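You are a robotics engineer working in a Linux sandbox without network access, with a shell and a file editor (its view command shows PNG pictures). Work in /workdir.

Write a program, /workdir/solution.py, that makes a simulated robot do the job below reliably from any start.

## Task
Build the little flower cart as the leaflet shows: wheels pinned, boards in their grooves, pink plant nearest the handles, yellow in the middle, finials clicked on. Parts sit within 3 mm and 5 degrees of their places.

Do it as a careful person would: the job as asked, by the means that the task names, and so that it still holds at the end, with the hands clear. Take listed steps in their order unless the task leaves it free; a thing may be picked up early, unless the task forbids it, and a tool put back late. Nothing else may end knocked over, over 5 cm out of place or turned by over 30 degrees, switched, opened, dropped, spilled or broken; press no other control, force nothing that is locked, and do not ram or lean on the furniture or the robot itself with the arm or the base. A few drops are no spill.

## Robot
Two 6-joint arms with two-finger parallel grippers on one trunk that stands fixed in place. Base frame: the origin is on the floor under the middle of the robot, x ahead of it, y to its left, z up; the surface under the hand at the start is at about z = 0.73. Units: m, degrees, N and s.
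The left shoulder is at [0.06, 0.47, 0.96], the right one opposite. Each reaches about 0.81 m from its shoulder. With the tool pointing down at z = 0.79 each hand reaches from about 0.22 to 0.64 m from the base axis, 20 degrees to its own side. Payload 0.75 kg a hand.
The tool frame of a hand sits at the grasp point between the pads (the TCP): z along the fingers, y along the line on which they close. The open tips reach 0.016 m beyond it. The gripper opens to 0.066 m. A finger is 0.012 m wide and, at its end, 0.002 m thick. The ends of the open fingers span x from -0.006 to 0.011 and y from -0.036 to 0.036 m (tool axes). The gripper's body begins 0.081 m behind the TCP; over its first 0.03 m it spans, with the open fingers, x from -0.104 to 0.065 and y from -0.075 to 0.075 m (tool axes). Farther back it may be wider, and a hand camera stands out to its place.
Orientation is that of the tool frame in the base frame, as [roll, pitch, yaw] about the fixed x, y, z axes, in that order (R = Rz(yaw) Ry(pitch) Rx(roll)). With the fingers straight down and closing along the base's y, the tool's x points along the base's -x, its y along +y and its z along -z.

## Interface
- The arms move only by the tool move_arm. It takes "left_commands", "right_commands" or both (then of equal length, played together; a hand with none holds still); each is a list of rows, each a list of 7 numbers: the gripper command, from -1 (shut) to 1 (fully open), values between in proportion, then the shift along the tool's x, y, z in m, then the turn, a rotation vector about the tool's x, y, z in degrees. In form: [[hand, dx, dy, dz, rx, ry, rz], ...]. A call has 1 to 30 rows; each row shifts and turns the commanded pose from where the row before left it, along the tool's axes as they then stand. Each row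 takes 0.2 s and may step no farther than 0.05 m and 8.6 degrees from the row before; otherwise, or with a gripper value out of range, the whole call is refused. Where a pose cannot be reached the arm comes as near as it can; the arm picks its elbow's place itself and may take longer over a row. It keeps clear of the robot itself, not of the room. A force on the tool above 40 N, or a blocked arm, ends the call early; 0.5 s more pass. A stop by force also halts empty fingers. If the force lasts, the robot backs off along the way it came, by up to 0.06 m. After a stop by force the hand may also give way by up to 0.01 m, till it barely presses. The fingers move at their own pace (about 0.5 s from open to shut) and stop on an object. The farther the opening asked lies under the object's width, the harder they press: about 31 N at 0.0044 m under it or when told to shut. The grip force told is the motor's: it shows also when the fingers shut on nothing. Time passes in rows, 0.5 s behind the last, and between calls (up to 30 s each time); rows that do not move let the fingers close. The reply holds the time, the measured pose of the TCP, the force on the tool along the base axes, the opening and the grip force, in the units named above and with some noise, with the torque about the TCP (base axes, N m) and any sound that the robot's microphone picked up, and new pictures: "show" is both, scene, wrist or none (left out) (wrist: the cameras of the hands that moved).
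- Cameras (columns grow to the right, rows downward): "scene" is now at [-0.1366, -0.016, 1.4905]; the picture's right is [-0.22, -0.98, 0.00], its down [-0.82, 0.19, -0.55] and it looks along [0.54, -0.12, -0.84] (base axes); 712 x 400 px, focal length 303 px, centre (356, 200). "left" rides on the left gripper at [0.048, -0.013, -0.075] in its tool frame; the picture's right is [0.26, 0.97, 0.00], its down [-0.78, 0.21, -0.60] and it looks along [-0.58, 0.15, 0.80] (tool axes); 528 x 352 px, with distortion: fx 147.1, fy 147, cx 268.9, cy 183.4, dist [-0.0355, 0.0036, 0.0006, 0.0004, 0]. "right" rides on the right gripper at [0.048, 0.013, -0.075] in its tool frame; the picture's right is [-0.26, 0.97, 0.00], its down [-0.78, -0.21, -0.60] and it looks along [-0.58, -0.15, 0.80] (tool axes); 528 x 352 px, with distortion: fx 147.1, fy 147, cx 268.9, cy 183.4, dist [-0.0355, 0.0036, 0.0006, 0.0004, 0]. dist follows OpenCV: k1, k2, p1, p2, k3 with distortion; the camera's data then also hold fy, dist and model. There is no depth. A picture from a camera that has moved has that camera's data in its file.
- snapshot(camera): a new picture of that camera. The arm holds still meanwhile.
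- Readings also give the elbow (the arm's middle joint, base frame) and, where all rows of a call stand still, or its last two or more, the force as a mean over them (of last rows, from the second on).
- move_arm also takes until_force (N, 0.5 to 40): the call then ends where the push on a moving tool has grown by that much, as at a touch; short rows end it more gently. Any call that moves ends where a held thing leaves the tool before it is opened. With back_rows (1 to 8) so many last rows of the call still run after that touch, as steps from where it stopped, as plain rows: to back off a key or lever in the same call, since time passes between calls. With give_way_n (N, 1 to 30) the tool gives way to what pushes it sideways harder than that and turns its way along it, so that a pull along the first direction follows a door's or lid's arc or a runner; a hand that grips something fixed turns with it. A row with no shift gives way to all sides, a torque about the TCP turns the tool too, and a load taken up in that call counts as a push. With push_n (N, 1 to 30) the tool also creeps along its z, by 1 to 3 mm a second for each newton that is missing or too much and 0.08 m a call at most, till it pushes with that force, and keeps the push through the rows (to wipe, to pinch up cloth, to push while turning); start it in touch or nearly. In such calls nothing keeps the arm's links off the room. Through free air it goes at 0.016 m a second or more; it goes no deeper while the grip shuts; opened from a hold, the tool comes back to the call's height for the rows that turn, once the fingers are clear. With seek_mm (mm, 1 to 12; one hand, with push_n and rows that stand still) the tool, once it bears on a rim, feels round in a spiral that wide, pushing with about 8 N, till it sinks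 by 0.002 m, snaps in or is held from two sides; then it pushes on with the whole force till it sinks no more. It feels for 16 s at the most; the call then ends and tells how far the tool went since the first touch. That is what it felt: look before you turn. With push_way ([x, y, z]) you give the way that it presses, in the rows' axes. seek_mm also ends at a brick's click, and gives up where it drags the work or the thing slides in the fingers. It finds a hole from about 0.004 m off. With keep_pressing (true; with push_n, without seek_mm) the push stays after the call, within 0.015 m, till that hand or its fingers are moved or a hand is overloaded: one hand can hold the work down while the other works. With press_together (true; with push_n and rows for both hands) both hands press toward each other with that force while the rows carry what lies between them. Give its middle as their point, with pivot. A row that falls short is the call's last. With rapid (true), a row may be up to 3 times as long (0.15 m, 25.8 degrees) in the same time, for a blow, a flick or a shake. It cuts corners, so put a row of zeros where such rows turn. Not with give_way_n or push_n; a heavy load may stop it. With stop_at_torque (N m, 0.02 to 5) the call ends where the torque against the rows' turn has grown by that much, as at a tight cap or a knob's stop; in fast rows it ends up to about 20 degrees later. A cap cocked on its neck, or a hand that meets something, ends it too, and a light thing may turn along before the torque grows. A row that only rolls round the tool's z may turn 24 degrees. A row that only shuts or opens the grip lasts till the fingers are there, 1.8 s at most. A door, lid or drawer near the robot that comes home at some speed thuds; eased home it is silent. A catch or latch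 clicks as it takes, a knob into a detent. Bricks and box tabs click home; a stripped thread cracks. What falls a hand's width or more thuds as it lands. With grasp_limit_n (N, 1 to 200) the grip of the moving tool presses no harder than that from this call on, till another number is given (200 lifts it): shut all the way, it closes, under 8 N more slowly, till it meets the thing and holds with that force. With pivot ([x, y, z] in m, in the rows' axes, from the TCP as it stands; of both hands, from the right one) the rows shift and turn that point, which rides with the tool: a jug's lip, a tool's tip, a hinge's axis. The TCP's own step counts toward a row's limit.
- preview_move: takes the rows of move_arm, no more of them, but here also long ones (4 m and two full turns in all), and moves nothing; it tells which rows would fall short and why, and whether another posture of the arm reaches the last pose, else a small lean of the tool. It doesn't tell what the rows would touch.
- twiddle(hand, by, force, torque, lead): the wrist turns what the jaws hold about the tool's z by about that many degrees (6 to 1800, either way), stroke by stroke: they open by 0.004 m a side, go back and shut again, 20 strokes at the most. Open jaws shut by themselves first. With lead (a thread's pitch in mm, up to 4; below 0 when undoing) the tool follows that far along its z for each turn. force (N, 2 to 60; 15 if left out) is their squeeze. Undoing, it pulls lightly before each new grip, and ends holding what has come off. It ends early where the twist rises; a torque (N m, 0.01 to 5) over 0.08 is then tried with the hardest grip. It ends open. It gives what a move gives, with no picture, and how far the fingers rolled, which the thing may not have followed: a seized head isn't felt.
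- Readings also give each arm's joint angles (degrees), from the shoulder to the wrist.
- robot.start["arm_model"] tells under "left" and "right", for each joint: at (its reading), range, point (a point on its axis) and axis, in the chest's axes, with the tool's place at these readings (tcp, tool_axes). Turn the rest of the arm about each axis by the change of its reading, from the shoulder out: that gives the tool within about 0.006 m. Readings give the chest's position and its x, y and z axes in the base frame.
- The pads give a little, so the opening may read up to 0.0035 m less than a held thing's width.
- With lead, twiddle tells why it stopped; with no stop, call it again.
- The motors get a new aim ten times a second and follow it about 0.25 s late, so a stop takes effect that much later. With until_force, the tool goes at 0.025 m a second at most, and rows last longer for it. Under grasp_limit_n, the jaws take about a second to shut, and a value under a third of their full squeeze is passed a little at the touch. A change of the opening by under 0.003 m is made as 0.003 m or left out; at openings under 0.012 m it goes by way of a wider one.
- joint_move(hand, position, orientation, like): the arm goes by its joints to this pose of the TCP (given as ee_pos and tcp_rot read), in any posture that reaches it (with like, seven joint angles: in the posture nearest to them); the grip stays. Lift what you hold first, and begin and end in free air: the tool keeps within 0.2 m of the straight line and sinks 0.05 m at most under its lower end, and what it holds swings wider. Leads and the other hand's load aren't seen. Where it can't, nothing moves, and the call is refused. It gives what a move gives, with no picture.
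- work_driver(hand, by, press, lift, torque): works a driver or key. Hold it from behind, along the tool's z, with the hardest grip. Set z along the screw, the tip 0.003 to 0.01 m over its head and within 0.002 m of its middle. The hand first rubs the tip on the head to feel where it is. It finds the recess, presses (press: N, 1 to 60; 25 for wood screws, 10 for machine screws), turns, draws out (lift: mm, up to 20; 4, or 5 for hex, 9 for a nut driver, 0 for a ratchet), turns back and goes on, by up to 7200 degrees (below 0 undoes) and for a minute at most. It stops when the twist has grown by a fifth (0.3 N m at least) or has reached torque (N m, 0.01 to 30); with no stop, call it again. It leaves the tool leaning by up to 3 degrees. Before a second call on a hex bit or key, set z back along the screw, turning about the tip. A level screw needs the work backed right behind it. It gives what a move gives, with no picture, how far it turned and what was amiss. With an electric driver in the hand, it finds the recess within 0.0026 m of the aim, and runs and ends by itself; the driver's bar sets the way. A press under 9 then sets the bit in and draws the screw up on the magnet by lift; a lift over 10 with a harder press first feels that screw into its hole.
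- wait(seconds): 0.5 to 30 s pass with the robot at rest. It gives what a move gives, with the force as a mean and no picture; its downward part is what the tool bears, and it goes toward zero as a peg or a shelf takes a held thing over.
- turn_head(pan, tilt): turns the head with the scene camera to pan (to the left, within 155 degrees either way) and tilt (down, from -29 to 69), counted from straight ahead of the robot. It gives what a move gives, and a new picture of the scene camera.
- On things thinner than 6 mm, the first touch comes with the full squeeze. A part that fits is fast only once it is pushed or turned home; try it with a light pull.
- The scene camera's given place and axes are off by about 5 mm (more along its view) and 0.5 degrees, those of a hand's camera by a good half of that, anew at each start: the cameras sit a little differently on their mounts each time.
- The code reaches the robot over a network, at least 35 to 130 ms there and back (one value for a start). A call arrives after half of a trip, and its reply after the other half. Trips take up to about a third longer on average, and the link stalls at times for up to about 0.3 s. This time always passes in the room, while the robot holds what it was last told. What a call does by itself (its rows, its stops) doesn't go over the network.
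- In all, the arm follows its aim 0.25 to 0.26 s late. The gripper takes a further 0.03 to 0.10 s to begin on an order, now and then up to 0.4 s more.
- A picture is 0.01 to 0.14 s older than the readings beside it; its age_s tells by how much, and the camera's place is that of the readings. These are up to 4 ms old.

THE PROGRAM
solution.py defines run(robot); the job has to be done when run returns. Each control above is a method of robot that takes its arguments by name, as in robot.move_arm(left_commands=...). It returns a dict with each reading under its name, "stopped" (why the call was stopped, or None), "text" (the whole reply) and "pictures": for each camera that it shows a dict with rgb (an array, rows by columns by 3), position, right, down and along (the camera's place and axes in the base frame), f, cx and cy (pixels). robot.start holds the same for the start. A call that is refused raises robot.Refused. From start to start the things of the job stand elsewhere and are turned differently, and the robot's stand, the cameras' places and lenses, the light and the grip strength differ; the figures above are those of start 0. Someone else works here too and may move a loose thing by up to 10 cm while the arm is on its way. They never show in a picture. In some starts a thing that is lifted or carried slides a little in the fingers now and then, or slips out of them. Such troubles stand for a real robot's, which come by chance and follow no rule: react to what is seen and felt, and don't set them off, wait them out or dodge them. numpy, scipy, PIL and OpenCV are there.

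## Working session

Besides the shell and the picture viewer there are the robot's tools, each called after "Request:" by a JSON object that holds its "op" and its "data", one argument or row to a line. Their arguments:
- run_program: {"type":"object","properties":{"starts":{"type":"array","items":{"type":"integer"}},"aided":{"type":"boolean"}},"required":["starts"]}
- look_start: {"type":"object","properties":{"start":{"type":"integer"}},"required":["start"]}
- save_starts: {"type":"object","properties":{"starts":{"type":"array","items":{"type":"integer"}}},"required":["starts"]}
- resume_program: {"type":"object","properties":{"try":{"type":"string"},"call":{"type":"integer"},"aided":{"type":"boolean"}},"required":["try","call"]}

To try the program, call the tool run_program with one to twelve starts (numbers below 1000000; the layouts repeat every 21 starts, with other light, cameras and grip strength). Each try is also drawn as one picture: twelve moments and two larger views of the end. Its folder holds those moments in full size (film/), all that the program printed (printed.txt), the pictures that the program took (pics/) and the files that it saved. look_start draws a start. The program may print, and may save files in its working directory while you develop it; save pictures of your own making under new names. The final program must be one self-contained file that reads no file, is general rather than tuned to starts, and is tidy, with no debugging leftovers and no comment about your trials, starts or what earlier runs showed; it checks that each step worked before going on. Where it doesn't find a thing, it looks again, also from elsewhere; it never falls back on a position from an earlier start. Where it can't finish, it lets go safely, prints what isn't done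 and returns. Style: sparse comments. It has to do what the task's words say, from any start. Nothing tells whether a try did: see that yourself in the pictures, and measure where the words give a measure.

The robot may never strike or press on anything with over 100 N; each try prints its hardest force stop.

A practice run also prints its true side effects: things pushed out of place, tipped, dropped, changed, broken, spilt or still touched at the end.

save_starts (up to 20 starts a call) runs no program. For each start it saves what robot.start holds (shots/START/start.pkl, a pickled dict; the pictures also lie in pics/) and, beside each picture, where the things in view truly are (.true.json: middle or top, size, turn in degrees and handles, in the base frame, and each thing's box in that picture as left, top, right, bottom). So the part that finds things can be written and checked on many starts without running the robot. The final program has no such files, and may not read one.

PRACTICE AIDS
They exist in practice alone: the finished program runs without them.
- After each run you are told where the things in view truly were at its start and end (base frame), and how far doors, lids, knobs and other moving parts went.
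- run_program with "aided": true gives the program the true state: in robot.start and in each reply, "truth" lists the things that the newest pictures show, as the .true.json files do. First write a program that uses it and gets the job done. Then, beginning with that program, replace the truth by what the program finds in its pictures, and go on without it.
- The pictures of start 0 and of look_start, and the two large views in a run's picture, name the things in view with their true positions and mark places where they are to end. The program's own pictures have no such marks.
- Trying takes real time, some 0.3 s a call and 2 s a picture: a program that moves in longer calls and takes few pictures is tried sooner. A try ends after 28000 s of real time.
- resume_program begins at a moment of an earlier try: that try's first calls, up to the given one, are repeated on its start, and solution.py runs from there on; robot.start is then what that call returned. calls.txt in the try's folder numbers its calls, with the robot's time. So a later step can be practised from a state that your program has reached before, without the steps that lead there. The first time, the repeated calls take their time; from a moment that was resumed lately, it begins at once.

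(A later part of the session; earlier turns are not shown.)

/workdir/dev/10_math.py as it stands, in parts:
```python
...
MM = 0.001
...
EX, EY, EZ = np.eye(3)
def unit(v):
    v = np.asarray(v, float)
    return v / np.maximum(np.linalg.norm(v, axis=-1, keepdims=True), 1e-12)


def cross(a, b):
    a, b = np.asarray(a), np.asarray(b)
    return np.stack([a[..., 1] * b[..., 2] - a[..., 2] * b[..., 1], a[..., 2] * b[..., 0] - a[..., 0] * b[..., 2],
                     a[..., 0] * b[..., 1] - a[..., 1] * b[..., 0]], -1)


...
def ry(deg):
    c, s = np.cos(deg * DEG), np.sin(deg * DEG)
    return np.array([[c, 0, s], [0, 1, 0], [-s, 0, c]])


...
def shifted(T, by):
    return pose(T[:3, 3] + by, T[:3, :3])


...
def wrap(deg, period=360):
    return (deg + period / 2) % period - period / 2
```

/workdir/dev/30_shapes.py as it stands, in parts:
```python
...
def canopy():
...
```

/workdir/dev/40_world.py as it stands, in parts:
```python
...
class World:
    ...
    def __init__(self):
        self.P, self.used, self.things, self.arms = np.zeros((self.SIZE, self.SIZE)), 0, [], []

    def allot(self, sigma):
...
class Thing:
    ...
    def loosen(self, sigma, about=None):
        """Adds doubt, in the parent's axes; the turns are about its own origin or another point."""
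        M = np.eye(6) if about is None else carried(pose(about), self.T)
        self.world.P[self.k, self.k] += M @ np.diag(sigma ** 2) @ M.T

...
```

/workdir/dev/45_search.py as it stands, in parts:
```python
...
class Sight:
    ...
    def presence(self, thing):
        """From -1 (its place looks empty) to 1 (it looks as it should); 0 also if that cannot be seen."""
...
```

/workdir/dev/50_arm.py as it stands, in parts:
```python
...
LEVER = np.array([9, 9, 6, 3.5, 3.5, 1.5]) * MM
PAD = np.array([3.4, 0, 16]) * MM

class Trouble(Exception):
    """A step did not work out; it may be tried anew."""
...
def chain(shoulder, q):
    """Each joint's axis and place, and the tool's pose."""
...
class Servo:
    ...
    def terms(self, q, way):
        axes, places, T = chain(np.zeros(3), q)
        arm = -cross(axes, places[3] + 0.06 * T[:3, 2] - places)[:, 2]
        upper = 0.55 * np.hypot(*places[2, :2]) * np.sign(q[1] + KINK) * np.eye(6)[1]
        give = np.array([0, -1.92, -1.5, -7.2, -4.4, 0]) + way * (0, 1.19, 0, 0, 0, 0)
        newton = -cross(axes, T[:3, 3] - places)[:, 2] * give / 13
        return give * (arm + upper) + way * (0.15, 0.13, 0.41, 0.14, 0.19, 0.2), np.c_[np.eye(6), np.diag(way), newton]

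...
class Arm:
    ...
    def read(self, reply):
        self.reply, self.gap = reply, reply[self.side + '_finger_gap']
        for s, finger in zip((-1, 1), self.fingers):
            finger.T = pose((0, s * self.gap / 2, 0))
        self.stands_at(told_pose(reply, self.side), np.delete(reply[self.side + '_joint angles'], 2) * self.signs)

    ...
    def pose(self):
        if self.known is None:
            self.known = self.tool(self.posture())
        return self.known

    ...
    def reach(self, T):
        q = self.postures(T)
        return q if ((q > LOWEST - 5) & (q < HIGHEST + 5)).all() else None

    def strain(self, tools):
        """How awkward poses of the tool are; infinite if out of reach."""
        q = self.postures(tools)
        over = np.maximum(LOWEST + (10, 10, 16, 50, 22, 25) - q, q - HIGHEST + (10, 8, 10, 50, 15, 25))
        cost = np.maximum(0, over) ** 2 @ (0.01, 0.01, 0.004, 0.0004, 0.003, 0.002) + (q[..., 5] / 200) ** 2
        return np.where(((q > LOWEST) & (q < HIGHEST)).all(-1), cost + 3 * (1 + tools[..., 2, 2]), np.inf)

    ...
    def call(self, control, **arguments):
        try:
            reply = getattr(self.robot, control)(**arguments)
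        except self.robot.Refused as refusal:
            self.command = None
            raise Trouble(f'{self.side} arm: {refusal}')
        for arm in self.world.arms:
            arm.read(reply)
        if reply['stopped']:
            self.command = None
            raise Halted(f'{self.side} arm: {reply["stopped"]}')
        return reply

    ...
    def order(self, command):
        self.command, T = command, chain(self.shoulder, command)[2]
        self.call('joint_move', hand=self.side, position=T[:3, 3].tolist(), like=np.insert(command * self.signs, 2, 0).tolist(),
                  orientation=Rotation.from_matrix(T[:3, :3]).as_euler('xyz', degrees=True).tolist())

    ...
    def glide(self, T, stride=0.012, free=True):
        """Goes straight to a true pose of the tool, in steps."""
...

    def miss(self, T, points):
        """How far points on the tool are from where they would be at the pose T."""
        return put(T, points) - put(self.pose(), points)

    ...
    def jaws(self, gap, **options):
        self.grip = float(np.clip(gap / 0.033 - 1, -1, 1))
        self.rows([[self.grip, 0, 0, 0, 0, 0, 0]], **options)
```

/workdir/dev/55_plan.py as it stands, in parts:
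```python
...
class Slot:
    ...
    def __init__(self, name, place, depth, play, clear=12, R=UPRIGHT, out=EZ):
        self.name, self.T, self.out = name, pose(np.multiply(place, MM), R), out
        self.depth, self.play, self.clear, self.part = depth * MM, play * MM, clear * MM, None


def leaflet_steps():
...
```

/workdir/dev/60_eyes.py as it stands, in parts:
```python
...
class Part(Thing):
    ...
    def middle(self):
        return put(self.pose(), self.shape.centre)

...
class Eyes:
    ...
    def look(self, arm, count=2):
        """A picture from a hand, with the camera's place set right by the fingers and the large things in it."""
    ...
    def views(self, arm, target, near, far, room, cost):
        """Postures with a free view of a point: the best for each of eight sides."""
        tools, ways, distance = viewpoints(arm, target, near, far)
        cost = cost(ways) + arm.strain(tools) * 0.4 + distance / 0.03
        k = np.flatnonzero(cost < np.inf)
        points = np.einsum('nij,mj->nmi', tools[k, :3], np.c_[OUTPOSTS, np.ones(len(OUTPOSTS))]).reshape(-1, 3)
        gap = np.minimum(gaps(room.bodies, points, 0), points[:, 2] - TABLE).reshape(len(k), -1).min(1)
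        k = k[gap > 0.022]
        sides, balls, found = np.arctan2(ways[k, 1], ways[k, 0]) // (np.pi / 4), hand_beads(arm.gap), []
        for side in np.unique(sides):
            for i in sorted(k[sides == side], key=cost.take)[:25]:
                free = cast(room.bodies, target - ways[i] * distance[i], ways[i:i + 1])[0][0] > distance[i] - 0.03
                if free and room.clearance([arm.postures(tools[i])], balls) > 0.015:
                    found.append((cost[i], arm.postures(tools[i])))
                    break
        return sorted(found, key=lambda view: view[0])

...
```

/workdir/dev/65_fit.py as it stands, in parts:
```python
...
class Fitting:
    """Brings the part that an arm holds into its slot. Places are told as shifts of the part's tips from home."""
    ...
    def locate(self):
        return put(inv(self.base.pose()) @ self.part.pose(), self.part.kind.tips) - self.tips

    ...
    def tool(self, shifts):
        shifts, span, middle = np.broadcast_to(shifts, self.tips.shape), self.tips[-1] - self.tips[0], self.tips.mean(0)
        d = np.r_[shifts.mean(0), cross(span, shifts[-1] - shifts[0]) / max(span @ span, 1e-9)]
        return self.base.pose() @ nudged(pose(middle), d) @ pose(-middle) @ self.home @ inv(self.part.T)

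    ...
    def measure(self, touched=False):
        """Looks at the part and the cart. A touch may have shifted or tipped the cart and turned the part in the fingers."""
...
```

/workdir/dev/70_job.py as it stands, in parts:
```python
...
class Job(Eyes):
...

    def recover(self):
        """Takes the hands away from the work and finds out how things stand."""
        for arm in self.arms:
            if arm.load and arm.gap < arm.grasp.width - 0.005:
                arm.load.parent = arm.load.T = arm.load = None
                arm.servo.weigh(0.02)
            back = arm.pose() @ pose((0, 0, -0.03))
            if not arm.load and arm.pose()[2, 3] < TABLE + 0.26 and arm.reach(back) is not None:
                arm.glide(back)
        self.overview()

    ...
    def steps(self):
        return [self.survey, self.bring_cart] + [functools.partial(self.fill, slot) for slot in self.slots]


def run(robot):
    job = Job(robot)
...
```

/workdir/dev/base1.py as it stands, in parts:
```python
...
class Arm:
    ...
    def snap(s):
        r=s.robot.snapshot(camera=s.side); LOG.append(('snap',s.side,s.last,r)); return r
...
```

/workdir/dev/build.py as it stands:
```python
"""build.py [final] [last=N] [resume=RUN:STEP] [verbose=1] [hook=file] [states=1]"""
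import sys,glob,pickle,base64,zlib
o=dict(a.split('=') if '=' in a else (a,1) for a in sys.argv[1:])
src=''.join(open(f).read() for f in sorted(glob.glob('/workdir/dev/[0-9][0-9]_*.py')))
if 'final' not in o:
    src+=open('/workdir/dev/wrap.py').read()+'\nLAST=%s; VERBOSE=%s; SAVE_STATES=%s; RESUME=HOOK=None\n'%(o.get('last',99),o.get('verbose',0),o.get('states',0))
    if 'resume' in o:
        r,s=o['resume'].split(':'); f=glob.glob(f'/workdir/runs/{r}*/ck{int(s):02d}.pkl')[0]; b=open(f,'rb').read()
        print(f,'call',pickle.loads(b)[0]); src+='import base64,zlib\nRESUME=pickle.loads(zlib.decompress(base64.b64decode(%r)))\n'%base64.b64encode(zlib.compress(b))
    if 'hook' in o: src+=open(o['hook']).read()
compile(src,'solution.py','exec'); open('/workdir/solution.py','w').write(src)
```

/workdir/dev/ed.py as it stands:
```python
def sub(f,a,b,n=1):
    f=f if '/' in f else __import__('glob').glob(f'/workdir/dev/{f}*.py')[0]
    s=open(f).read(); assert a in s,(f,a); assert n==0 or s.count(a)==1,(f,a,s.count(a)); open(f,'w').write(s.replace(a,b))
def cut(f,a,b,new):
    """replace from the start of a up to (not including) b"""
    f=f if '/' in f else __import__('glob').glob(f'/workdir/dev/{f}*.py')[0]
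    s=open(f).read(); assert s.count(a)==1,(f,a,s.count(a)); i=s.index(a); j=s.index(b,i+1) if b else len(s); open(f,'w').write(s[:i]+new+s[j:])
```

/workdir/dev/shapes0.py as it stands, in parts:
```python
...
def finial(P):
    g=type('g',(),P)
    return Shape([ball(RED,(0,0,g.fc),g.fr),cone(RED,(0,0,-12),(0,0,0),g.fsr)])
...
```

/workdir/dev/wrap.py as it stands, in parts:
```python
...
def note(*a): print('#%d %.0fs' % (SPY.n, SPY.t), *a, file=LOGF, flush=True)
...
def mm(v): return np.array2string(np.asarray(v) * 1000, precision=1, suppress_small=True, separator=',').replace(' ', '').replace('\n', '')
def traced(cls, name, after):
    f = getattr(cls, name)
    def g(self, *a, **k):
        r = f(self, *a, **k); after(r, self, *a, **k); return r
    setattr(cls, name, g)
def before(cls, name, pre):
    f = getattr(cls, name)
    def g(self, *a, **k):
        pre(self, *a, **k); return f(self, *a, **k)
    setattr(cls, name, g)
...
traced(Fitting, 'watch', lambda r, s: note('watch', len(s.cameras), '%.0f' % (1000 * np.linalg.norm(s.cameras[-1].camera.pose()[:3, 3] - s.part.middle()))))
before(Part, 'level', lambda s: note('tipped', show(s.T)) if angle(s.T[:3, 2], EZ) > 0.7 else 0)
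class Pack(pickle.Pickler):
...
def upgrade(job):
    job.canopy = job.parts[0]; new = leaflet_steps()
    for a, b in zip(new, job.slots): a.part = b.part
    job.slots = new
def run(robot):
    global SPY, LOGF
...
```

```bash
cd /workdir; cat runs/025*/log.txt | cut -c1-190 | head -120
```

```text
#1125 0s STEP 13 cpu 0
#1125 0s TAKE pole right cost 0.0 g0 skew 0 [563.7 -312.6 736.0 | -0.1 0.1 -113.4] tilt 0 0
#1132 1453s glide r miss [-0.3,0.4,0.2] F [2, 0, 3]
  @1130 right: finger 0.98/53 finger 0.99/54 canopy 0.97/183~1.0 wheel 0.93/164~1.2 pole 0.56/32~0.0 (pole 0.78)
#1138 1458s glide r miss [-0.3,-0.,-0.3] F [1, 1, 3]
#1139 1459s gap 8.8
#1146 1465s glide r miss [0.3,0.5,0.5] F [2, 1, -5]
  @1134 right: finger 1.00/52 finger 1.00/53 wheel 0.95/167~0.3 canopy 0.97/152~0.3 !pole 0.29/40~0.1 (pole 0.78)
#1154 1488s watch 2 147
  @1150 right: chassi 0.81/173~0.6 wheel 0.98/159~0.7 pole 0.58/63~0.4
  @1156 right: chassi 0.78/166~0.4 pole 0.60/63~0.1
  @1158 left: chassi 0.74/129~1.2 pole 0.86/73~0.9
#1158 1490s measure [[0.7,-0.3,32.1]] doubt 0.88
#1162 1494s glide r miss [-0.4,-0.,-0.4] F [1, 1, 4]
  @1164 right: chassi 0.77/161~0.1 pole 0.67/64~0.1
  @1166 left: chassi 0.75/125~0.1 pole 0.84/62~0.3
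#1166 1496s measure [[0.8,-0.3,2.3]] doubt 0.78
#1168 1498s glide r miss [-0.1,0.6,0.1] F [-3, -4, -2]
#1170 1500s glide r miss [-0.4,0.3,-0.2] F [1, 1, 4]
#1172 1501s glide r miss [0.3,0.2,0.9] F [1, 1, -5]
#1174 1503s glide r miss [-0.5,-0.,-1.4] F [5, 8, 1]
#1176 1504s glide r miss [0.,0.,0.5] F [-1, -1, 2]
#1178 1506s glide r miss [-0.4,0.2,-1.5] F [8, 8, 0]
#1180 1508s glide r miss [-0.1,-0.3,0.4] F [0, 0, 4]
  @1182 right: chassi 0.73/162~0.2 pole 0.64/60~0.2
  @1184 left: chassi 0.72/127~0.2 pole 0.87/55~0.1
#1184 1510s touch [[-0.,-0.5,-5.7]] 
#1188 1513s glide r miss [0.1,0.1,-0.5] F [0, 0, 3]
  @1190 right: chassi 0.72/161~0.3 pole 0.60/59~0.1
  @1192 left: chassi 0.76/126~0.3 pole 0.96/36~0.2
#1192 1516s touch [[-0.2,-0.1,-23.1]] 
#1200 1523s glide r miss [0.1,0.6,0.] F [1, 1, -4]
  @1202 right: finger 0.98/52 finger 0.83/47 canopy 0.96/191~0.3 wheel 0.97/159~0.6 !pole 0.41/30~0.1 (pole 0.72)
  @1204 left: finger 0.71/50 finger 1.00/60 chassi 0.78/122~0.2 wheel 0.76/92~0.4 pole 0.86/73~0.2 (pole 0.61)
#1207 1539s RELEASED pole [[0.,0.,0.2]] [109.0 0.0 56.2 | 0.2 -0.1 140.0]
#1207 1539s STEP 14 cpu 4
#1207 1539s TAKE canopy left cost 4.0 g292 skew -14 [674.5 178.0 730.0 | -0.0 -0.0 89.3] tilt 33 30
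#1218 1564s glide l miss [0.5,0.4,-0.] F [-14, 3, 2]
  @1216 left: finger 0.87/57 finger 0.59/59 canopy 0.91/454~1.6 board 0.60/174~0.8 (canopy 0.72)
#1222 1567s glide l miss [0.1,-0.3,0.] F [-15, 4, 3]
#1223 1568s gap 19.2
#1228 1572s glide l miss [-0.,-0.2,-0.1] F [3, -1, -6]
  @1220 left: finger 0.82/56 finger 0.59/59 canopy 0.90/434~0.2 board 0.62/134~0.1 (canopy 0.75)
#1236 1597s watch 2 159
  @1233 left: wheel 0.67/50~2.0 canopy 0.84/514~3.0
  @1238 left: !chassi 0.00/0~0.0 canopy 0.83/516~0.1
  @1240 right: chassi 0.51/163~0.8 canopy 0.92/320~0.8
#1240 1599s measure [[0.7,-0.4,7.7],[0.7,-2.5,6.4]] doubt 1.27
#1242 1602s glide l miss [-0.6,-0.3,-0.3] F [8, -8, -1]
  @1244 left: !chassi 0.00/0~0.0 canopy 0.85/516~0.1
  @1246 right: chassi 0.57/166~0.2 canopy 0.92/247~0.3
#1246 1604s measure [[-0.3,0.2,4.4],[-0.3,0.7,4.]] doubt 1.11
#1248 1606s glide l miss [-0.3,0.1,-0.8] F [2, -1, 2]
#1249 1607s glide l miss [0.5,-0.2,0.5] F [1, -1, 2]
#1251 1608s glide l miss [0.2,0.1,0.4] F [-6, 5, -1]
#1253 1610s glide l miss [0.5,0.4,-0.1] F [1, 0, 3]
  @1255 left: !chassi 0.00/0~0.0 canopy 0.85/514~0.3
  @1257 right: chassi 0.52/159~0.2 canopy 0.93/262~0.2
#1257 1612s touch [[0.6,-0.4,-4.4],[0.6,-0.7,-4.9]] 
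#1261 1616s glide l miss [-0.2,-0.4,0.1] F [0, 0, 4]
  @1263 left: !chassi 0.00/0~0.0 canopy 0.83/511~0.1
  @1265 right: chassi 0.42/130~0.1 canopy 0.96/287~0.2
#1265 1618s touch [[0.6,-0.,-23.5],[0.6,-0.3,-24.4]] 
#1274 1627s glide l miss [-0.7,-0.1,-1.] F [3, -3, -5]
  @1276 left: finger 0.75/46 finger 0.98/56 wheel 0.79/45~0.3 chassi 0.47/20~0.2 canopy 0.86/537~0.5 (canopy 0.65)
  @1278 right: finger 1.00/50 finger 0.88/48 chassi 0.42/135~0.1 wheel 0.45/27~0.4 canopy 0.95/301~0.1 (canopy 0.80)
#1281 1641s RELEASED canopy [[-0.,-0.,0.4],[-0.,-0.2,0.1]] [-0.1 -0.1 153.2 | -0.0 0.1 -0.0]
#1281 1641s END 15
```

```bash
cd /workdir && cat > /tmp/h.py <<'EOF'
def HOOK(job):
    def push_home(s):
        for d in (0,-2,-4,-6,-8,-10,-13,-16,-19,-22,-26):
            if d==0: T0=s.tool(0)
            s.arm.glide(shifted(T0,EZ*d*MM),0.005,False)
            r=s.arm.call('wait',seconds=0.5)
            note('push',d,mm(s.locate()),r[s.arm.side+'_ft_force'],[l for l in r['text'].split('\n') if not l.startswith(('left','right','chest','head','time'))])
            if d in (0,-6,-13,-26): s.measure(True)
        s.arm.glide(shifted(T0,EZ*0.001),0.005,False); s.measure(True)
    Fitting.push_home=push_home
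EOF
python dev/build.py resume=025:15 last=15 verbose=1 hook=/tmp/h.py
```

```text
/workdir/runs/025_start1/ck15.pkl call 1281
```

Request:
{"op": "resume_program", "data": {
  "try": "025_start1",
  "call": 1281,
  "aided": true
}}

```text
start 1: the program ran to its end; ended at 1649 s after 4 calls; force stops 0; side effects: none; picture: runs/026_start1/film.png
truly, at the start (base frame, m): cart chassis middle [0.512, 0.028, 0.777], turned -90.0 degrees; side board middle [0.473, 0.294, 0.755], turned -88.0 degrees; side board middle [0.523, 0.296, 0.755], turned -88.0 degrees; tail board middle [0.573, 0.298, 0.755], turned -88.0 degrees; cart wheel middle [0.606, -0.206, 0.782], turned -112.0 degrees; canopy pole middle [0.565, -0.308, 0.813], turned -112.0 degrees; cart wheel middle [0.662, -0.229, 0.782], turned -112.0 degrees; canopy pole middle [0.62, -0.331, 0.813], turned -112.0 degrees; striped canopy middle [0.67, 0.185, 0.754], turned -90.0 degrees; pink potted plant middle [0.362, -0.104, 0.766], turned 44.0 degrees; yellow potted plant middle [0.32, -0.336, 0.766], turned 90.0 degrees; purple potted plant middle [0.324, -0.193, 0.766], turned -1.0 degrees; ball finial middle [0.388, 0.384, 0.739], turned 123.0 degrees
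truly, at the end (base frame, m): cart chassis middle [0.346, 0.022, 0.777], turned -88.0 degrees; side board middle [0.305, 0.0, 0.805], turned -89.0 degrees; side board middle [0.389, 0.003, 0.805], turned -88.0 degrees; cart wheel middle [0.286, -0.041, 0.768], turned -88.0 degrees; canopy pole middle [0.35, -0.107, 0.863], turned -80.0 degrees; cart wheel middle [0.41, -0.037, 0.768], turned -88.0 degrees; linch pin middle [0.429, -0.036, 0.774], turned 82.0 degrees; striped canopy middle [0.346, 0.001, 0.907], turned -88.0 degrees; pink potted plant middle [0.345, 0.054, 0.822], turned 2.0 degrees; yellow potted plant middle [0.347, 0.002, 0.822], turned 111.0 degrees; purple potted plant middle [0.348, -0.052, 0.822], turned 0.0 degrees; ball finial middle [0.388, 0.384, 0.739], turned 123.0 degrees; ball finial middle [0.649, 0.417, 0.739], turned -56.0 degrees; board rack middle [0.522, 0.296, 0.739], turned -88.0 degrees; flower dish middle [0.475, -0.55, 0.738], turned -90.0 degrees; column sleeve middle [0.545, -0.435, 0.757], turned -90.0 degrees
failed in step 15 ^^
    return umr_minimum(a, axis, None, out, keepdims, initial, where)
ValueError: zero-size array to reduction operation minimum which has no identity
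```

```bash
cd /workdir; cat runs/026*/log.txt | cut -c1-220 | head -120
```

```text
#1281 0s STEP 15 cpu 0
#1285 1649s find finial [395.6 379.7 738.6 | -0.0 81.0 -57.1]
  @1285 left: finger 0.91/58 finger 1.00/60 board 0.93/124~0.8 finial 0.84/26~0.1 (finial 0.71)
#1285 1649s Traceback (most recent call last):
  File "solution.py", line 2112, in run
    step() if not hasattr(job, 'persist') else job.persist(step)
                                               ~~~~~~~~~~~^^^^^^
  File "solution.py", line 1982, in persist
    return step()
  File "solution.py", line 1956, in fill
    self.inspect(part)
    ~~~~~~~~~~~~^^^^^^
  File "solution.py", line 1633, in inspect
    if self.find(part, self.peer(place, near=0.13 + part.shape.radius * 0.6), place):
                       ~~~~~~~~~^^^^^^^^^^^^^^^^^^^^^^^^^^^^^^^^^^^^^^^^^^^^
  File "solution.py", line 1576, in peer
    for cost, posture in self.views(arm, point, near, far, Room(arm, alone=True), lambda ways: 6 * ways[:, 2])]
                         ~~~~~~~~~~^^^^^^^^^^^^^^^^^^^^^^^^^^^^^^^^^^^^^^^^^^^^^^^^^^^^^^^^^^^^^^^^^^^^^^^^^^^
  File "solution.py", line 1562, in views
    gap = np.minimum(gaps(room.bodies, points, 0), points[:, 2] - TABLE).reshape(len(k), -1).min(1)
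                     ~~~~^^^^^^^^^^^^^^^^^^^^^^^^
  File "solution.py", line 1194, in gaps
    low, high = points.min(0) - least.max(), points.max(0) + least.max()
                ~~~~~~~~~~^^^
    return umr_minimum(a, axis, None, out, keepdims, initial, where)
ValueError: zero-size array to reduction operation minimum which has no identity
```

```bash
cd /workdir && cat > /tmp/e.py <<'EOF'
exec(open('/workdir/dev/ed.py').read())
sub('60','''        k = np.flatnonzero(cost < np.inf)
        points''','''        k = np.flatnonzero(cost < np.inf)
        if not len(k):
            return []
        points''')
EOF
python /tmp/e.py; python dev/build.py resume=025:15 last=15 verbose=1 hook=/tmp/h.py
```

```text
/workdir/runs/025_start1/ck15.pkl call 1281
```

Request:
{"op": "resume_program", "data": {
  "try": "025_start1",
  "call": 1281,
  "aided": true
}}

```text
start 1: the program ran to its end; ended at 1788 s after 135 calls; force stops 0; side effects: none; picture: runs/027_start1/film.png
truly, at the start (base frame, m): cart chassis middle [0.512, 0.028, 0.777], turned -90.0 degrees; side board middle [0.473, 0.294, 0.755], turned -88.0 degrees; side board middle [0.523, 0.296, 0.755], turned -88.0 degrees; tail board middle [0.573, 0.298, 0.755], turned -88.0 degrees; cart wheel middle [0.606, -0.206, 0.782], turned -112.0 degrees; canopy pole middle [0.565, -0.308, 0.813], turned -112.0 degrees; cart wheel middle [0.662, -0.229, 0.782], turned -112.0 degrees; canopy pole middle [0.62, -0.331, 0.813], turned -112.0 degrees; striped canopy middle [0.67, 0.185, 0.754], turned -90.0 degrees; pink potted plant middle [0.362, -0.104, 0.766], turned 44.0 degrees; yellow potted plant middle [0.32, -0.336, 0.766], turned 90.0 degrees; purple potted plant middle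 [0.324, -0.193, 0.766], turned -1.0 degrees; ball finial middle [0.388, 0.384, 0.739], turned 123.0 degrees
truly, at the end (base frame, m): cart chassis middle [0.346, 0.022, 0.777], turned -88.0 degrees; side board middle [0.305, 0.0, 0.805], turned -88.0 degrees; side board middle [0.389, 0.003, 0.805], turned -88.0 degrees; tail board middle [0.344, 0.091, 0.805], turned 2.0 degrees; cart wheel middle [0.286, -0.041, 0.768], turned -88.0 degrees; linch pin middle [0.267, -0.041, 0.774], turned -43.0 degrees; canopy pole middle [0.35, -0.107, 0.863], turned -81.0 degrees; cart wheel middle [0.41, -0.037, 0.768], turned -88.0 degrees; linch pin middle [0.429, -0.036, 0.774], turned 82.0 degrees; canopy pole middle [0.344, 0.11, 0.863], turned -34.0 degrees; striped canopy middle [0.347, 0.001, 0.907], turned -88.0 degrees; pink potted plant middle [0.345, 0.054, 0.822], turned 2.0 degrees; yellow potted plant middle [0.347, 0.002, 0.822], turned 111.0 degrees; purple potted plant middle [0.348, -0.052, 0.822], turned 0.0 degrees; ball finial middle [0.344, 0.111, 0.944], turned 116.0 degrees; board rack middle [0.522, 0.296, 0.739], turned -88.0 degrees
ended at step 16
```

```bash
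cd /workdir; cat runs/027*/log.txt | cut -c1-220 | head -150
```

```text
#1281 0s STEP 15 cpu 0
#1285 1649s find finial [395.6 379.5 738.6 | -0.0 81.0 -56.9]
  @1285 left: finger 0.92/59 finger 1.00/60 board 0.91/123~1.0 finial 0.96/26~0.4 (finial 0.68)
#1289 1657s find finial [656.7 409.3 738.6 | 0.0 81.0 123.1]
  @1289 left: finger 1.00/59 finger 1.00/59 board 0.46/117~1.6 finial 0.84/24~0.6 (finial 0.69)
#1289 1657s TAKE finial left cost 2.1 g2 skew 0 [395.7 379.5 738.6 | -0.0 81.0 -57.0] tilt 33 48
#1298 1671s glide l miss [0.3,0.1,-0.1] F [2, 0, 3]
  @1295 left: finger 1.00/57 finger 0.92/59 board 0.85/169~0.2 finial 0.79/25~0.7 (finial 0.71)
#1302 1674s glide l miss [0.4,0.,0.] F [2, 0, 3]
#1303 1674s gap 16.8
#1309 1679s glide l miss [-0.2,-0.2,0.2] F [7, -3, -7]
  @1300 left: finger 1.00/57 finger 0.91/60 board 0.81/124~0.1 finial 0.84/26~0.2 (finial 0.72)
#1317 1700s watch 2 139
  @1314 left: wheel 0.75/65~2.5 chassi 0.46/52~0.5 finial 0.73/29~0.4
  @1319 left: chassi 0.40/56~0.3 canopy 0.88/432~0.3 finial 0.67/27~0.2
  @1321 right: !chassi 0.00/0~0.0 canopy 0.99/579~1.0 finial 1.00/21~0.7
#1321 1703s measure [[-1.1,-1.5,9.1]] doubt 0.74
#1322 1704s glide l miss [-0.2,0.1,-0.2] F [-2, 3, 1]
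  @1324 left: chassi 0.42/55~0.3 canopy 0.87/415~0.1 finial 0.73/26~0.0
  @1326 right: !chassi 0.00/0~0.0 canopy 0.99/577~0.2 finial 0.94/19~0.3
#1326 1706s measure [[0.2,0.7,3.8]] doubt 0.63
#1327 1707s glide l miss [0.2,0.2,0.3] F [0, -1, 3]
#1328 1708s glide l miss [0.3,0.1,0.1] F [-1, 1, 3]
#1329 1709s glide l miss [-0.6,-0.2,0.2] F [1, 0, 3]
#1331 1710s glide l miss [-0.3,0.,-1.3] F [-3, 2, 1]
  @1333 left: chassi 0.45/60~0.2 canopy 0.87/391~0.1 finial 0.74/30~0.1
  @1335 right: !chassi 0.00/0~0.0 canopy 0.99/573~0.3 finial 0.99/17~0.0
#1335 1713s touch [[0.2,0.4,-2.6]] 
#1337 1715s glide l miss [-0.5,0.5,-0.9] F [-2, 2, 5]
#1338 1716s push 0 [[0.3,0.7,0.9]] [-2.2, 1.4, 2.9] []
  @1340 left: chassi 0.47/66~0.2 canopy 0.86/365~0.3 finial 0.67/31~0.1
  @1342 right: !chassi 0.00/0~0.0 canopy 0.99/569~0.3 finial 0.90/19~0.1
#1342 1718s touch [[0.5,0.4,-6.8]] 
#1343 1720s glide l miss [-0.8,0.9,-3.1] F [0, 0, 7]
#1344 1721s push -2 [[0.8,1.,1.]] [-0.1, -0.3, 5.7] []
#1346 1722s glide l miss [-0.5,2.,-5.2] F [0, 0, 8]
#1347 1723s push -4 [[1.8,0.8,1.1]] [0.3, -0.9, 8.7] []
#1349 1725s glide l miss [-1.8,1.7,-6.9] F [0, 1, 8]
#1350 1726s push -6 [[1.7,2.2,0.7]] [0.0, 0.8, 9.9] []
  @1352 left: !chassi 0.37/61~0.3 canopy 0.87/367~1.3 finial 0.73/28~0.1
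  @1354 right: !chassi 0.00/0~0.0 canopy 0.99/559~0.3 finial 1.00/19~0.1
#1354 1728s touch [[0.8,0.5,-6.9]] 
#1356 1730s glide l miss [-2.1,2.5,-9.1] F [1, -1, 11]
#1357 1732s push -8 [[1.3,2.1,1.]] [1.3, -0.7, 11.8] []
#1360 1734s glide l miss [-2.9,3.2,-11.] F [1, 0, 13]
#1361 1735s push -10 [[2.,2.9,0.9]] [0.7, -0.5, 12.5] []
#1364 1737s glide l miss [-3.9,3.8,-13.9] F [1, -2, 15]
#1365 1738s SOUND ['heard: snap']
#1365 1738s push -13 [[2.2,3.5,-0.]] [0.3, -1.4, 12.9] ['heard: snap']
  @1367 left: !chassi 0.42/59~1.3 canopy 0.85/365~1.9 finial 0.58/23~0.0
#1369 1741s tipped [348.0 -4.6 729.9 | -0.9 -0.1 -89.4]
  @1369 right: !chassi 0.00/0~0.0 canopy 0.99/555~0.3 finial 1.00/17~0.1
#1369 1741s touch [[0.9,0.7,-8.1]] 
#1373 1744s glide l miss [-4.6,4.,-15.4] F [0, -2, 16]
#1374 1746s push -16 [[1.5,5.1,-0.6]] [0.4, -0.1, 14.9] []
#1378 1749s glide l miss [-4.,4.3,-17.4] F [-2, 1, 15]
#1379 1750s push -19 [[1.6,4.5,-2.1]] [-2.3, 2.0, 16.2] []
#1384 1754s glide l miss [-5.,4.8,-19.6] F [-2, 1, 19]
#1385 1755s push -22 [[2.3,5.1,-3.]] [-0.9, 1.0, 17.8] []
#1390 1759s glide l miss [-5.4,5.3,-19.] F [0, 0, 18]
#1391 1760s push -26 [[2.7,6.1,-7.]] [-0.5, 1.4, 19.3] []
  @1393 left: !chassi 0.29/65~2.7 canopy 0.80/324~4.1 !finial 0.00/18~0.0
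#1395 1762s tipped [347.9 -6.6 729.7 | -1.5 -0.1 -89.3]
  @1395 right: !chassi 0.00/0~0.0 canopy 0.99/549~1.3 !finial 0.30/12~0.1
#1395 1762s touch [[0.9,1.2,-14.4]] 
#1399 1766s glide l miss [-1.,-0.8,1.7] F [1, -1, -7]
  @1401 left: !chassi 0.42/73~3.9 canopy 0.66/338~2.1 !finial 0.09/25~0.1
  @1403 right: !chassi 0.00/0~0.0 !canopy 0.32/560~7.3 !finial 0.21/12~0.2
#1403 1768s touch [[-8.,2.3,-9.1]] 
#1409 1774s glide l miss [-0.1,0.4,0.] F [6, -6, -1]
  @1411 left: finger 0.56/42 finger 0.92/61 chassi 0.52/106~5.6 wheel 0.83/62~0.4 finial 0.93/18~1.0 (finial 0.51)
  @1413 right: finger 1.00/52 finger 0.99/53 board 0.95/119~0.6 wheel 0.89/41~0.9 finial 0.95/24~0.6 (finial 0.68)
#1416 1788s RELEASED finial [[-0.4,0.4,0.1]] [-109.4 0.4 61.1 | 0.1 -0.2 10.0]
#1416 1788s END 16
```

```bash
cd /workdir && cat > /tmp/e.py <<'EOF'
exec(open('/workdir/dev/ed.py').read())
sub('50','''PAD = np.array''','''SAG = np.array([0, 1.92, 1.5, 7.2, 4.4, 0])
PAD = np.array''')
sub('50','give = np.array([0, -1.92, -1.5, -7.2, -4.4, 0]) + way * (0, 1.19, 0, 0, 0, 0)','give = way * (0, 1.19, 0, 0, 0, 0) - SAG')
sub('50','''            arm.read(reply)
        if reply['stopped']:''','''            arm.read(reply)
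        self.world.snaps += 'snap' in reply['text'].partition('heard:')[2].partition('\\n')[0]
        if reply['stopped']:''')
sub('40','''self.things, self.arms = np.zeros((self.SIZE, self.SIZE)), 0, [], []''','''self.things, self.arms = np.zeros((self.SIZE, self.SIZE)), 0, [], []
        self.snaps = 0''')
sub('50','''    def miss(self''','''    def press(self, posture, newtons):
        """Bears straight down on what the fingers touch in this posture."""
        axes, places, T = chain(self.shoulder, posture)
        target, give = posture - self.offsets, -cross(axes, T[:3, 3] - places)[:, 2] * SAG / 13 * newtons
        self.way = np.clip(give * LEVER / 0.0003, -1, 1)
        self.order(target + self.servo.lag(target, self.way) + give)

    def miss(self''')
sub('70','''    def recover(self):''','''    def straddle(self, arm, finial):
        """Sets the slightly parted fingertips on a finial, with the bulk of the hand turned away from the other one."""
        def tool(R, height):
            return pose(finial.pose()[:3, 3] + EZ * (0.0095 + height), R) @ pose(-PAD)

        outward = unit(finial.pose()[:2, 3] - self.canopy.pose()[:2, 3])
        R = min((R @ ry(180) for R in ROUND), key=lambda R: arm.strain(tool(R, 0.03)) + 3 * max(R[:2, 0] @ outward, 0))
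        arm.jaws(0.013)
        self.go(arm, arm.reach(tool(R, 0.03)))
        for height in (0.01, 0.002):
            self.cart.loosen(ON_TABLE / 10)
            sight = self.look(arm)
            if not sight.fit(self.canopy).good or not sight.fit(finial).good and sight.presence(finial) < 0:
                raise Trouble('a finial is not where it was')
            arm.glide(tool(R, height))
        return arm.reach(tool(R, 0))

    def click_finials(self):
        """Presses the finials till they snap. The rear one is held down meanwhile, or the cart would tip."""
        slots = self.slots[-2:]
        arms = sorted(self.arms, key=lambda arm: np.linalg.norm(slots[0].part.middle() - arm.shoulder))
        postures = [self.straddle(arm, slot.part) for arm, slot in zip(arms, slots)]
        for arm, posture, slot in zip(arms, postures, slots):
            snaps = self.world.snaps
            for newtons in range(3, 30, 3):
                if slot is slots[1] and 0.7 * newtons > holding:
                    holding += 3
                    arms[0].press(postures[0], holding)
                arm.press(posture, newtons)
                arm.call('wait', seconds=0.5)
                slot.fast |= self.world.snaps > snaps
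                if slot.fast:
                    break
            if slot is slots[0]:
                holding = newtons
        for arm, posture in zip(arms[::-1], postures[::-1]):
            arm.glide(shifted(arm.tool(posture), EZ * 0.03), free=False)
        if not all(slot.fast for slot in slots):
            raise Trouble('a finial has not clicked')

    def recover(self):''')
sub('70','''for slot in self.slots]


def run''','''for slot in self.slots] + [self.click_finials]


def run''')
sub('55','''clear * MM, None
''','''clear * MM, None
        self.fast = False
''')
sub('dev/wrap.py',"    job.slots = new\n","    job.slots = new; job.world.__dict__.setdefault('snaps', 0)\n")
sub('dev/wrap.py',"before(Part, 'level'","traced(Arm, 'press', lambda r, a, q, n: note('press', a.side[0], n, mm(a.miss(a.tool(q), PAD)), a.reply[a.side + '_ft_force'], mm(a.gap)))\nbefore(Part, 'level'")
EOF
python /tmp/e.py; python dev/build.py resume=025:15 verbose=1
```

```text
/workdir/runs/025_start1/ck15.pkl call 1281
```

Request:
{"op": "resume_program", "data": {
  "try": "025_start1",
  "call": 1281,
  "aided": true
}}

```text
start 1: the program ran to its end; ended at 1960 s after 267 calls; force stops 0; side effects: none; picture: runs/028_start1/film.png
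truly, at the start (base frame, m): cart chassis middle [0.512, 0.028, 0.777], turned -90.0 degrees; side board middle [0.473, 0.294, 0.755], turned -88.0 degrees; side board middle [0.523, 0.296, 0.755], turned -88.0 degrees; tail board middle [0.573, 0.298, 0.755], turned -88.0 degrees; cart wheel middle [0.606, -0.206, 0.782], turned -112.0 degrees; canopy pole middle [0.565, -0.308, 0.813], turned -112.0 degrees; cart wheel middle [0.662, -0.229, 0.782], turned -112.0 degrees; canopy pole middle [0.62, -0.331, 0.813], turned -112.0 degrees; striped canopy middle [0.67, 0.185, 0.754], turned -90.0 degrees; pink potted plant middle [0.362, -0.104, 0.766], turned 44.0 degrees; yellow potted plant middle [0.32, -0.336, 0.766], turned 90.0 degrees; purple potted plant middle [0.324, -0.193, 0.766], turned -1.0 degrees; ball finial middle [0.388, 0.384, 0.739], turned 123.0 degrees
truly, at the end (base frame, m): cart chassis middle [0.346, 0.022, 0.777], turned -88.0 degrees; side board middle [0.305, 0.0, 0.805], turned -89.0 degrees; cart wheel middle [0.286, -0.041, 0.768], turned -88.0 degrees; linch pin middle [0.267, -0.041, 0.774], turned -43.0 degrees; striped canopy middle [0.347, 0.001, 0.907], turned -88.0 degrees; pink potted plant middle [0.345, 0.054, 0.822], turned 2.0 degrees; yellow potted plant middle [0.347, 0.002, 0.822], turned 111.0 degrees; purple potted plant middle [0.348, -0.052, 0.822], turned 0.0 degrees; ball finial middle [0.344, 0.11, 0.944], turned 102.0 degrees; ball finial middle [0.35, -0.108, 0.944], turned 137.0 degrees; board rack middle [0.522, 0.296, 0.739], turned -88.0 degrees; wheel rack middle [0.619, -0.26, 0.743], turned -113.0 degrees
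trouble: right arm: stopped (right hand): the held thing left the tool; the commanded pose is now the measured one
trouble: left arm: stopped (left hand): the held thing left the tool; the commanded pose is now the measured one
ended at step 18
```

```bash
cd /workdir; grep -v glide runs/028*/log.txt | cut -c1-200 | tail -n +18 | head -100
```

```text
  @1338 left: chassi 0.46/62~0.1 canopy 0.86/384~0.1 finial 0.65/31~0.1
  @1340 right: !chassi 0.00/0~0.0 canopy 0.99/572~0.2 finial 1.00/18~0.1
#1340 1717s touch [[0.6,-0.1,-4.]] 
  @1344 left: chassi 0.49/65~0.4 canopy 0.88/372~0.6 finial 0.68/27~0.1
  @1346 right: !chassi 0.00/0~0.0 canopy 0.99/569~0.4 finial 0.95/19~0.0
#1346 1722s touch [[0.7,0.5,-6.]] 
  @1349 left: chassi 0.50/66~0.6 canopy 0.86/364~0.3 finial 0.65/29~0.1
  @1351 right: !chassi 0.00/0~0.0 canopy 0.99/570~0.6 finial 0.89/18~0.1
#1351 1726s touch [[0.5,0.4,-6.8]] 
  @1359 left: finger 0.58/42 finger 0.94/60 chassi 0.58/110~0.4 wheel 0.81/64~0.4 finial 0.84/23~0.7 (finial 0.52)
  @1361 right: finger 0.99/52 finger 0.99/54 board 0.93/119~0.8 wheel 0.82/41~0.6 finial 0.95/24~0.5 (finial 0.67)
#1364 1745s RELEASED finial [[-0.1,0.3,0.5]] [-109.1 0.2 61.5 | 0.2 -0.2 10.0]
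#1364 1745s STEP 16 cpu 8
#1364 1745s TAKE finial left cost 1.9 g3 skew 0 [656.9 409.6 738.6 | 0.0 81.0 124.3] tilt 41 40
  @1370 left: finger 1.00/57 finger 0.94/60 board 0.83/266~1.0 finial 0.83/25~0.4 (finial 0.67)
#1377 1762s gap 16.8
  @1374 left: finger 1.00/57 finger 0.91/59 board 0.80/258~0.2 finial 0.84/26~0.1 (finial 0.69)
#1389 1785s watch 2 92
  @1386 left: wheel 0.70/80~0.9 finial 0.56/30~2.5
  @1391 left: !chassi 0.00/0~0.0 canopy 0.87/269~1.0 finial 0.73/31~0.4
  @1393 right: chassi 0.84/19~0.6 canopy 0.98/340~0.7 finial 0.83/23~1.1
#1393 1788s measure [[0.9,1.,11.5]] doubt 0.67
  @1396 left: !chassi 0.00/0~0.0 canopy 0.81/327~0.4 finial 0.77/31~0.1
  @1398 right: chassi 0.80/17~0.2 canopy 0.98/334~0.2 finial 0.85/23~0.2
#1398 1791s measure [[-1.,0.4,1.9]] doubt 0.53
  @1424 left: !chassi 0.00/0~0.0 canopy 0.80/312~0.1 finial 0.72/32~0.1
  @1426 right: chassi 0.83/17~0.2 canopy 0.98/322~0.3 finial 0.82/23~0.2
#1426 1813s touch [[1.3,0.8,-2.2]] 
  @1432 left: !chassi 0.00/0~0.0 canopy 0.77/294~0.2 finial 0.79/31~0.1
  @1434 right: chassi 0.85/18~0.1 canopy 0.98/325~0.3 finial 0.92/23~0.0
#1434 1819s touch [[0.,1.,-6.8]] 
  @1442 left: finger 0.83/25 finger 1.00/31 wheel 0.57/73~0.9 finial 0.87/24~1.1 (finial 0.63)
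  @1444 right: finger 1.00/53 finger 0.90/52 board 0.99/115~1.1 wheel 0.90/63~0.5 finial 0.97/29~0.6 (finial 0.61)
#1447 1837s RELEASED finial [[0.,0.1,0.5]] [109.0 0.0 61.5 | 0.1 -0.1 30.1]
#1447 1837s STEP 17 cpu 12
  @1453 left: finger 0.88/28 finger 1.00/56 wheel 0.93/124~0.8 board 0.59/42~0.2 canopy 0.97/596~0.4 finial 0.74/21~0.3
  @1458 left: finger 0.81/29 finger 1.00/57 wheel 0.92/125~0.4 board 0.61/41~0.2 canopy 0.98/550~0.0 finial 0.86/19~0.1
  @1465 right: finger 1.00/55 finger 0.98/20 board 0.99/119~0.8 wheel 0.92/28~0.2 canopy 0.98/704~0.2 finial 0.86/18~0.3
#1472 1867s press l 3 [-0.9,-0.7,-0.] [1.2, -2.1, 6.9] 12.9
#1474 1868s press l 6 [-1.1,-0.2,0.4] [3.1, -4.1, 11.8] 13.3
#1476 1870s press l 9 [-0.9,-0.4,0.5] [-0.3, -1.2, 10.2] 13.3
#1478 1872s press l 12 [-1.,-0.2,0.7] [3.8, -4.5, 16.7] 13.3
#1480 1874s press l 15 [-0.6,-0.5,0.8] [-1.4, 0.7, 13.3] 13.6
#1482 1876s SOUND ['heard: snap']
#1482 1876s press l 18 [-0.8,-0.2,1.6] [3.3, -3.9, 17.4] 13.6
#1484 1878s press r 3 [-0.,0.3,-0.2] [-1.0, -0.4, 4.8] 12.9
#1486 1880s press r 6 [0.1,0.2,-0.1] [0.9, 1.3, 7.7] 12.9
#1488 1882s press r 9 [-1.,0.5,0.5] [0.1, 0.1, 9.8] 13.3
#1490 1883s press r 12 [-0.9,0.6,0.7] [0.4, 0.0, 10.9] 13.3
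#1492 1885s press r 15 [-1.1,0.4,0.9] [0.1, -0.3, 13.7] 13.3
#1494 1887s SOUND ['heard: snap']
#1494 1887s press r 18 [-0.2,1.1,1.9] [-1.0, -0.4, 14.4] 13.6
#1497 1890s STOP stopped (right hand): the held thing left the tool; the commanded pose is now the measured one
  @1470 right: finger 1.00/55 finger 0.96/19 board 1.00/104~0.2 wheel 0.92/29~0.0 canopy 0.99/630~0.1 finial 0.90/19~0.2
#1497 1890s RECOVER right arm: stopped (right hand): the held thing left the tool; the commanded pose is now the measured one
#1499 1891s STOP stopped (left hand): the held thing left the tool; the commanded pose is now the measured one
#1499 1891s RECOVER left arm: stopped (left hand): the held thing left the tool; the commanded pose is now the measured one
  @1512 scene: (wheel 0.68) (board 0.68) (chassi 0.39)
  @1518 left: finger 0.87/28 finger 1.00/56 wheel 0.91/124~1.5 board 0.57/41~0.5 canopy 0.97/595~0.5 finial 0.67/20~0.2
  @1523 left: finger 0.84/29 finger 1.00/57 wheel 0.89/125~0.2 board 0.61/41~0.1 canopy 0.98/549~0.1 finial 0.91/20~0.2
  @1530 right: finger 1.00/56 finger 0.99/20 board 0.99/119~0.8 wheel 0.92/28~0.1 canopy 0.98/680~0.3 finial 0.70/19~0.2
#1537 1951s press l 3 [-0.8,-0.9,0.9] [2.1, -2.7, 7.0] 12.9
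#1539 1953s press r 3 [0.1,0.1,0.7] [-0.5, -1.0, 3.9] 12.9
  @1535 right: finger 1.00/55 finger 0.96/19 board 1.00/104~0.4 wheel 0.92/29~0.1 canopy 0.99/618~0.2 finial 0.80/20~0.2
#1548 1960s END 18
```

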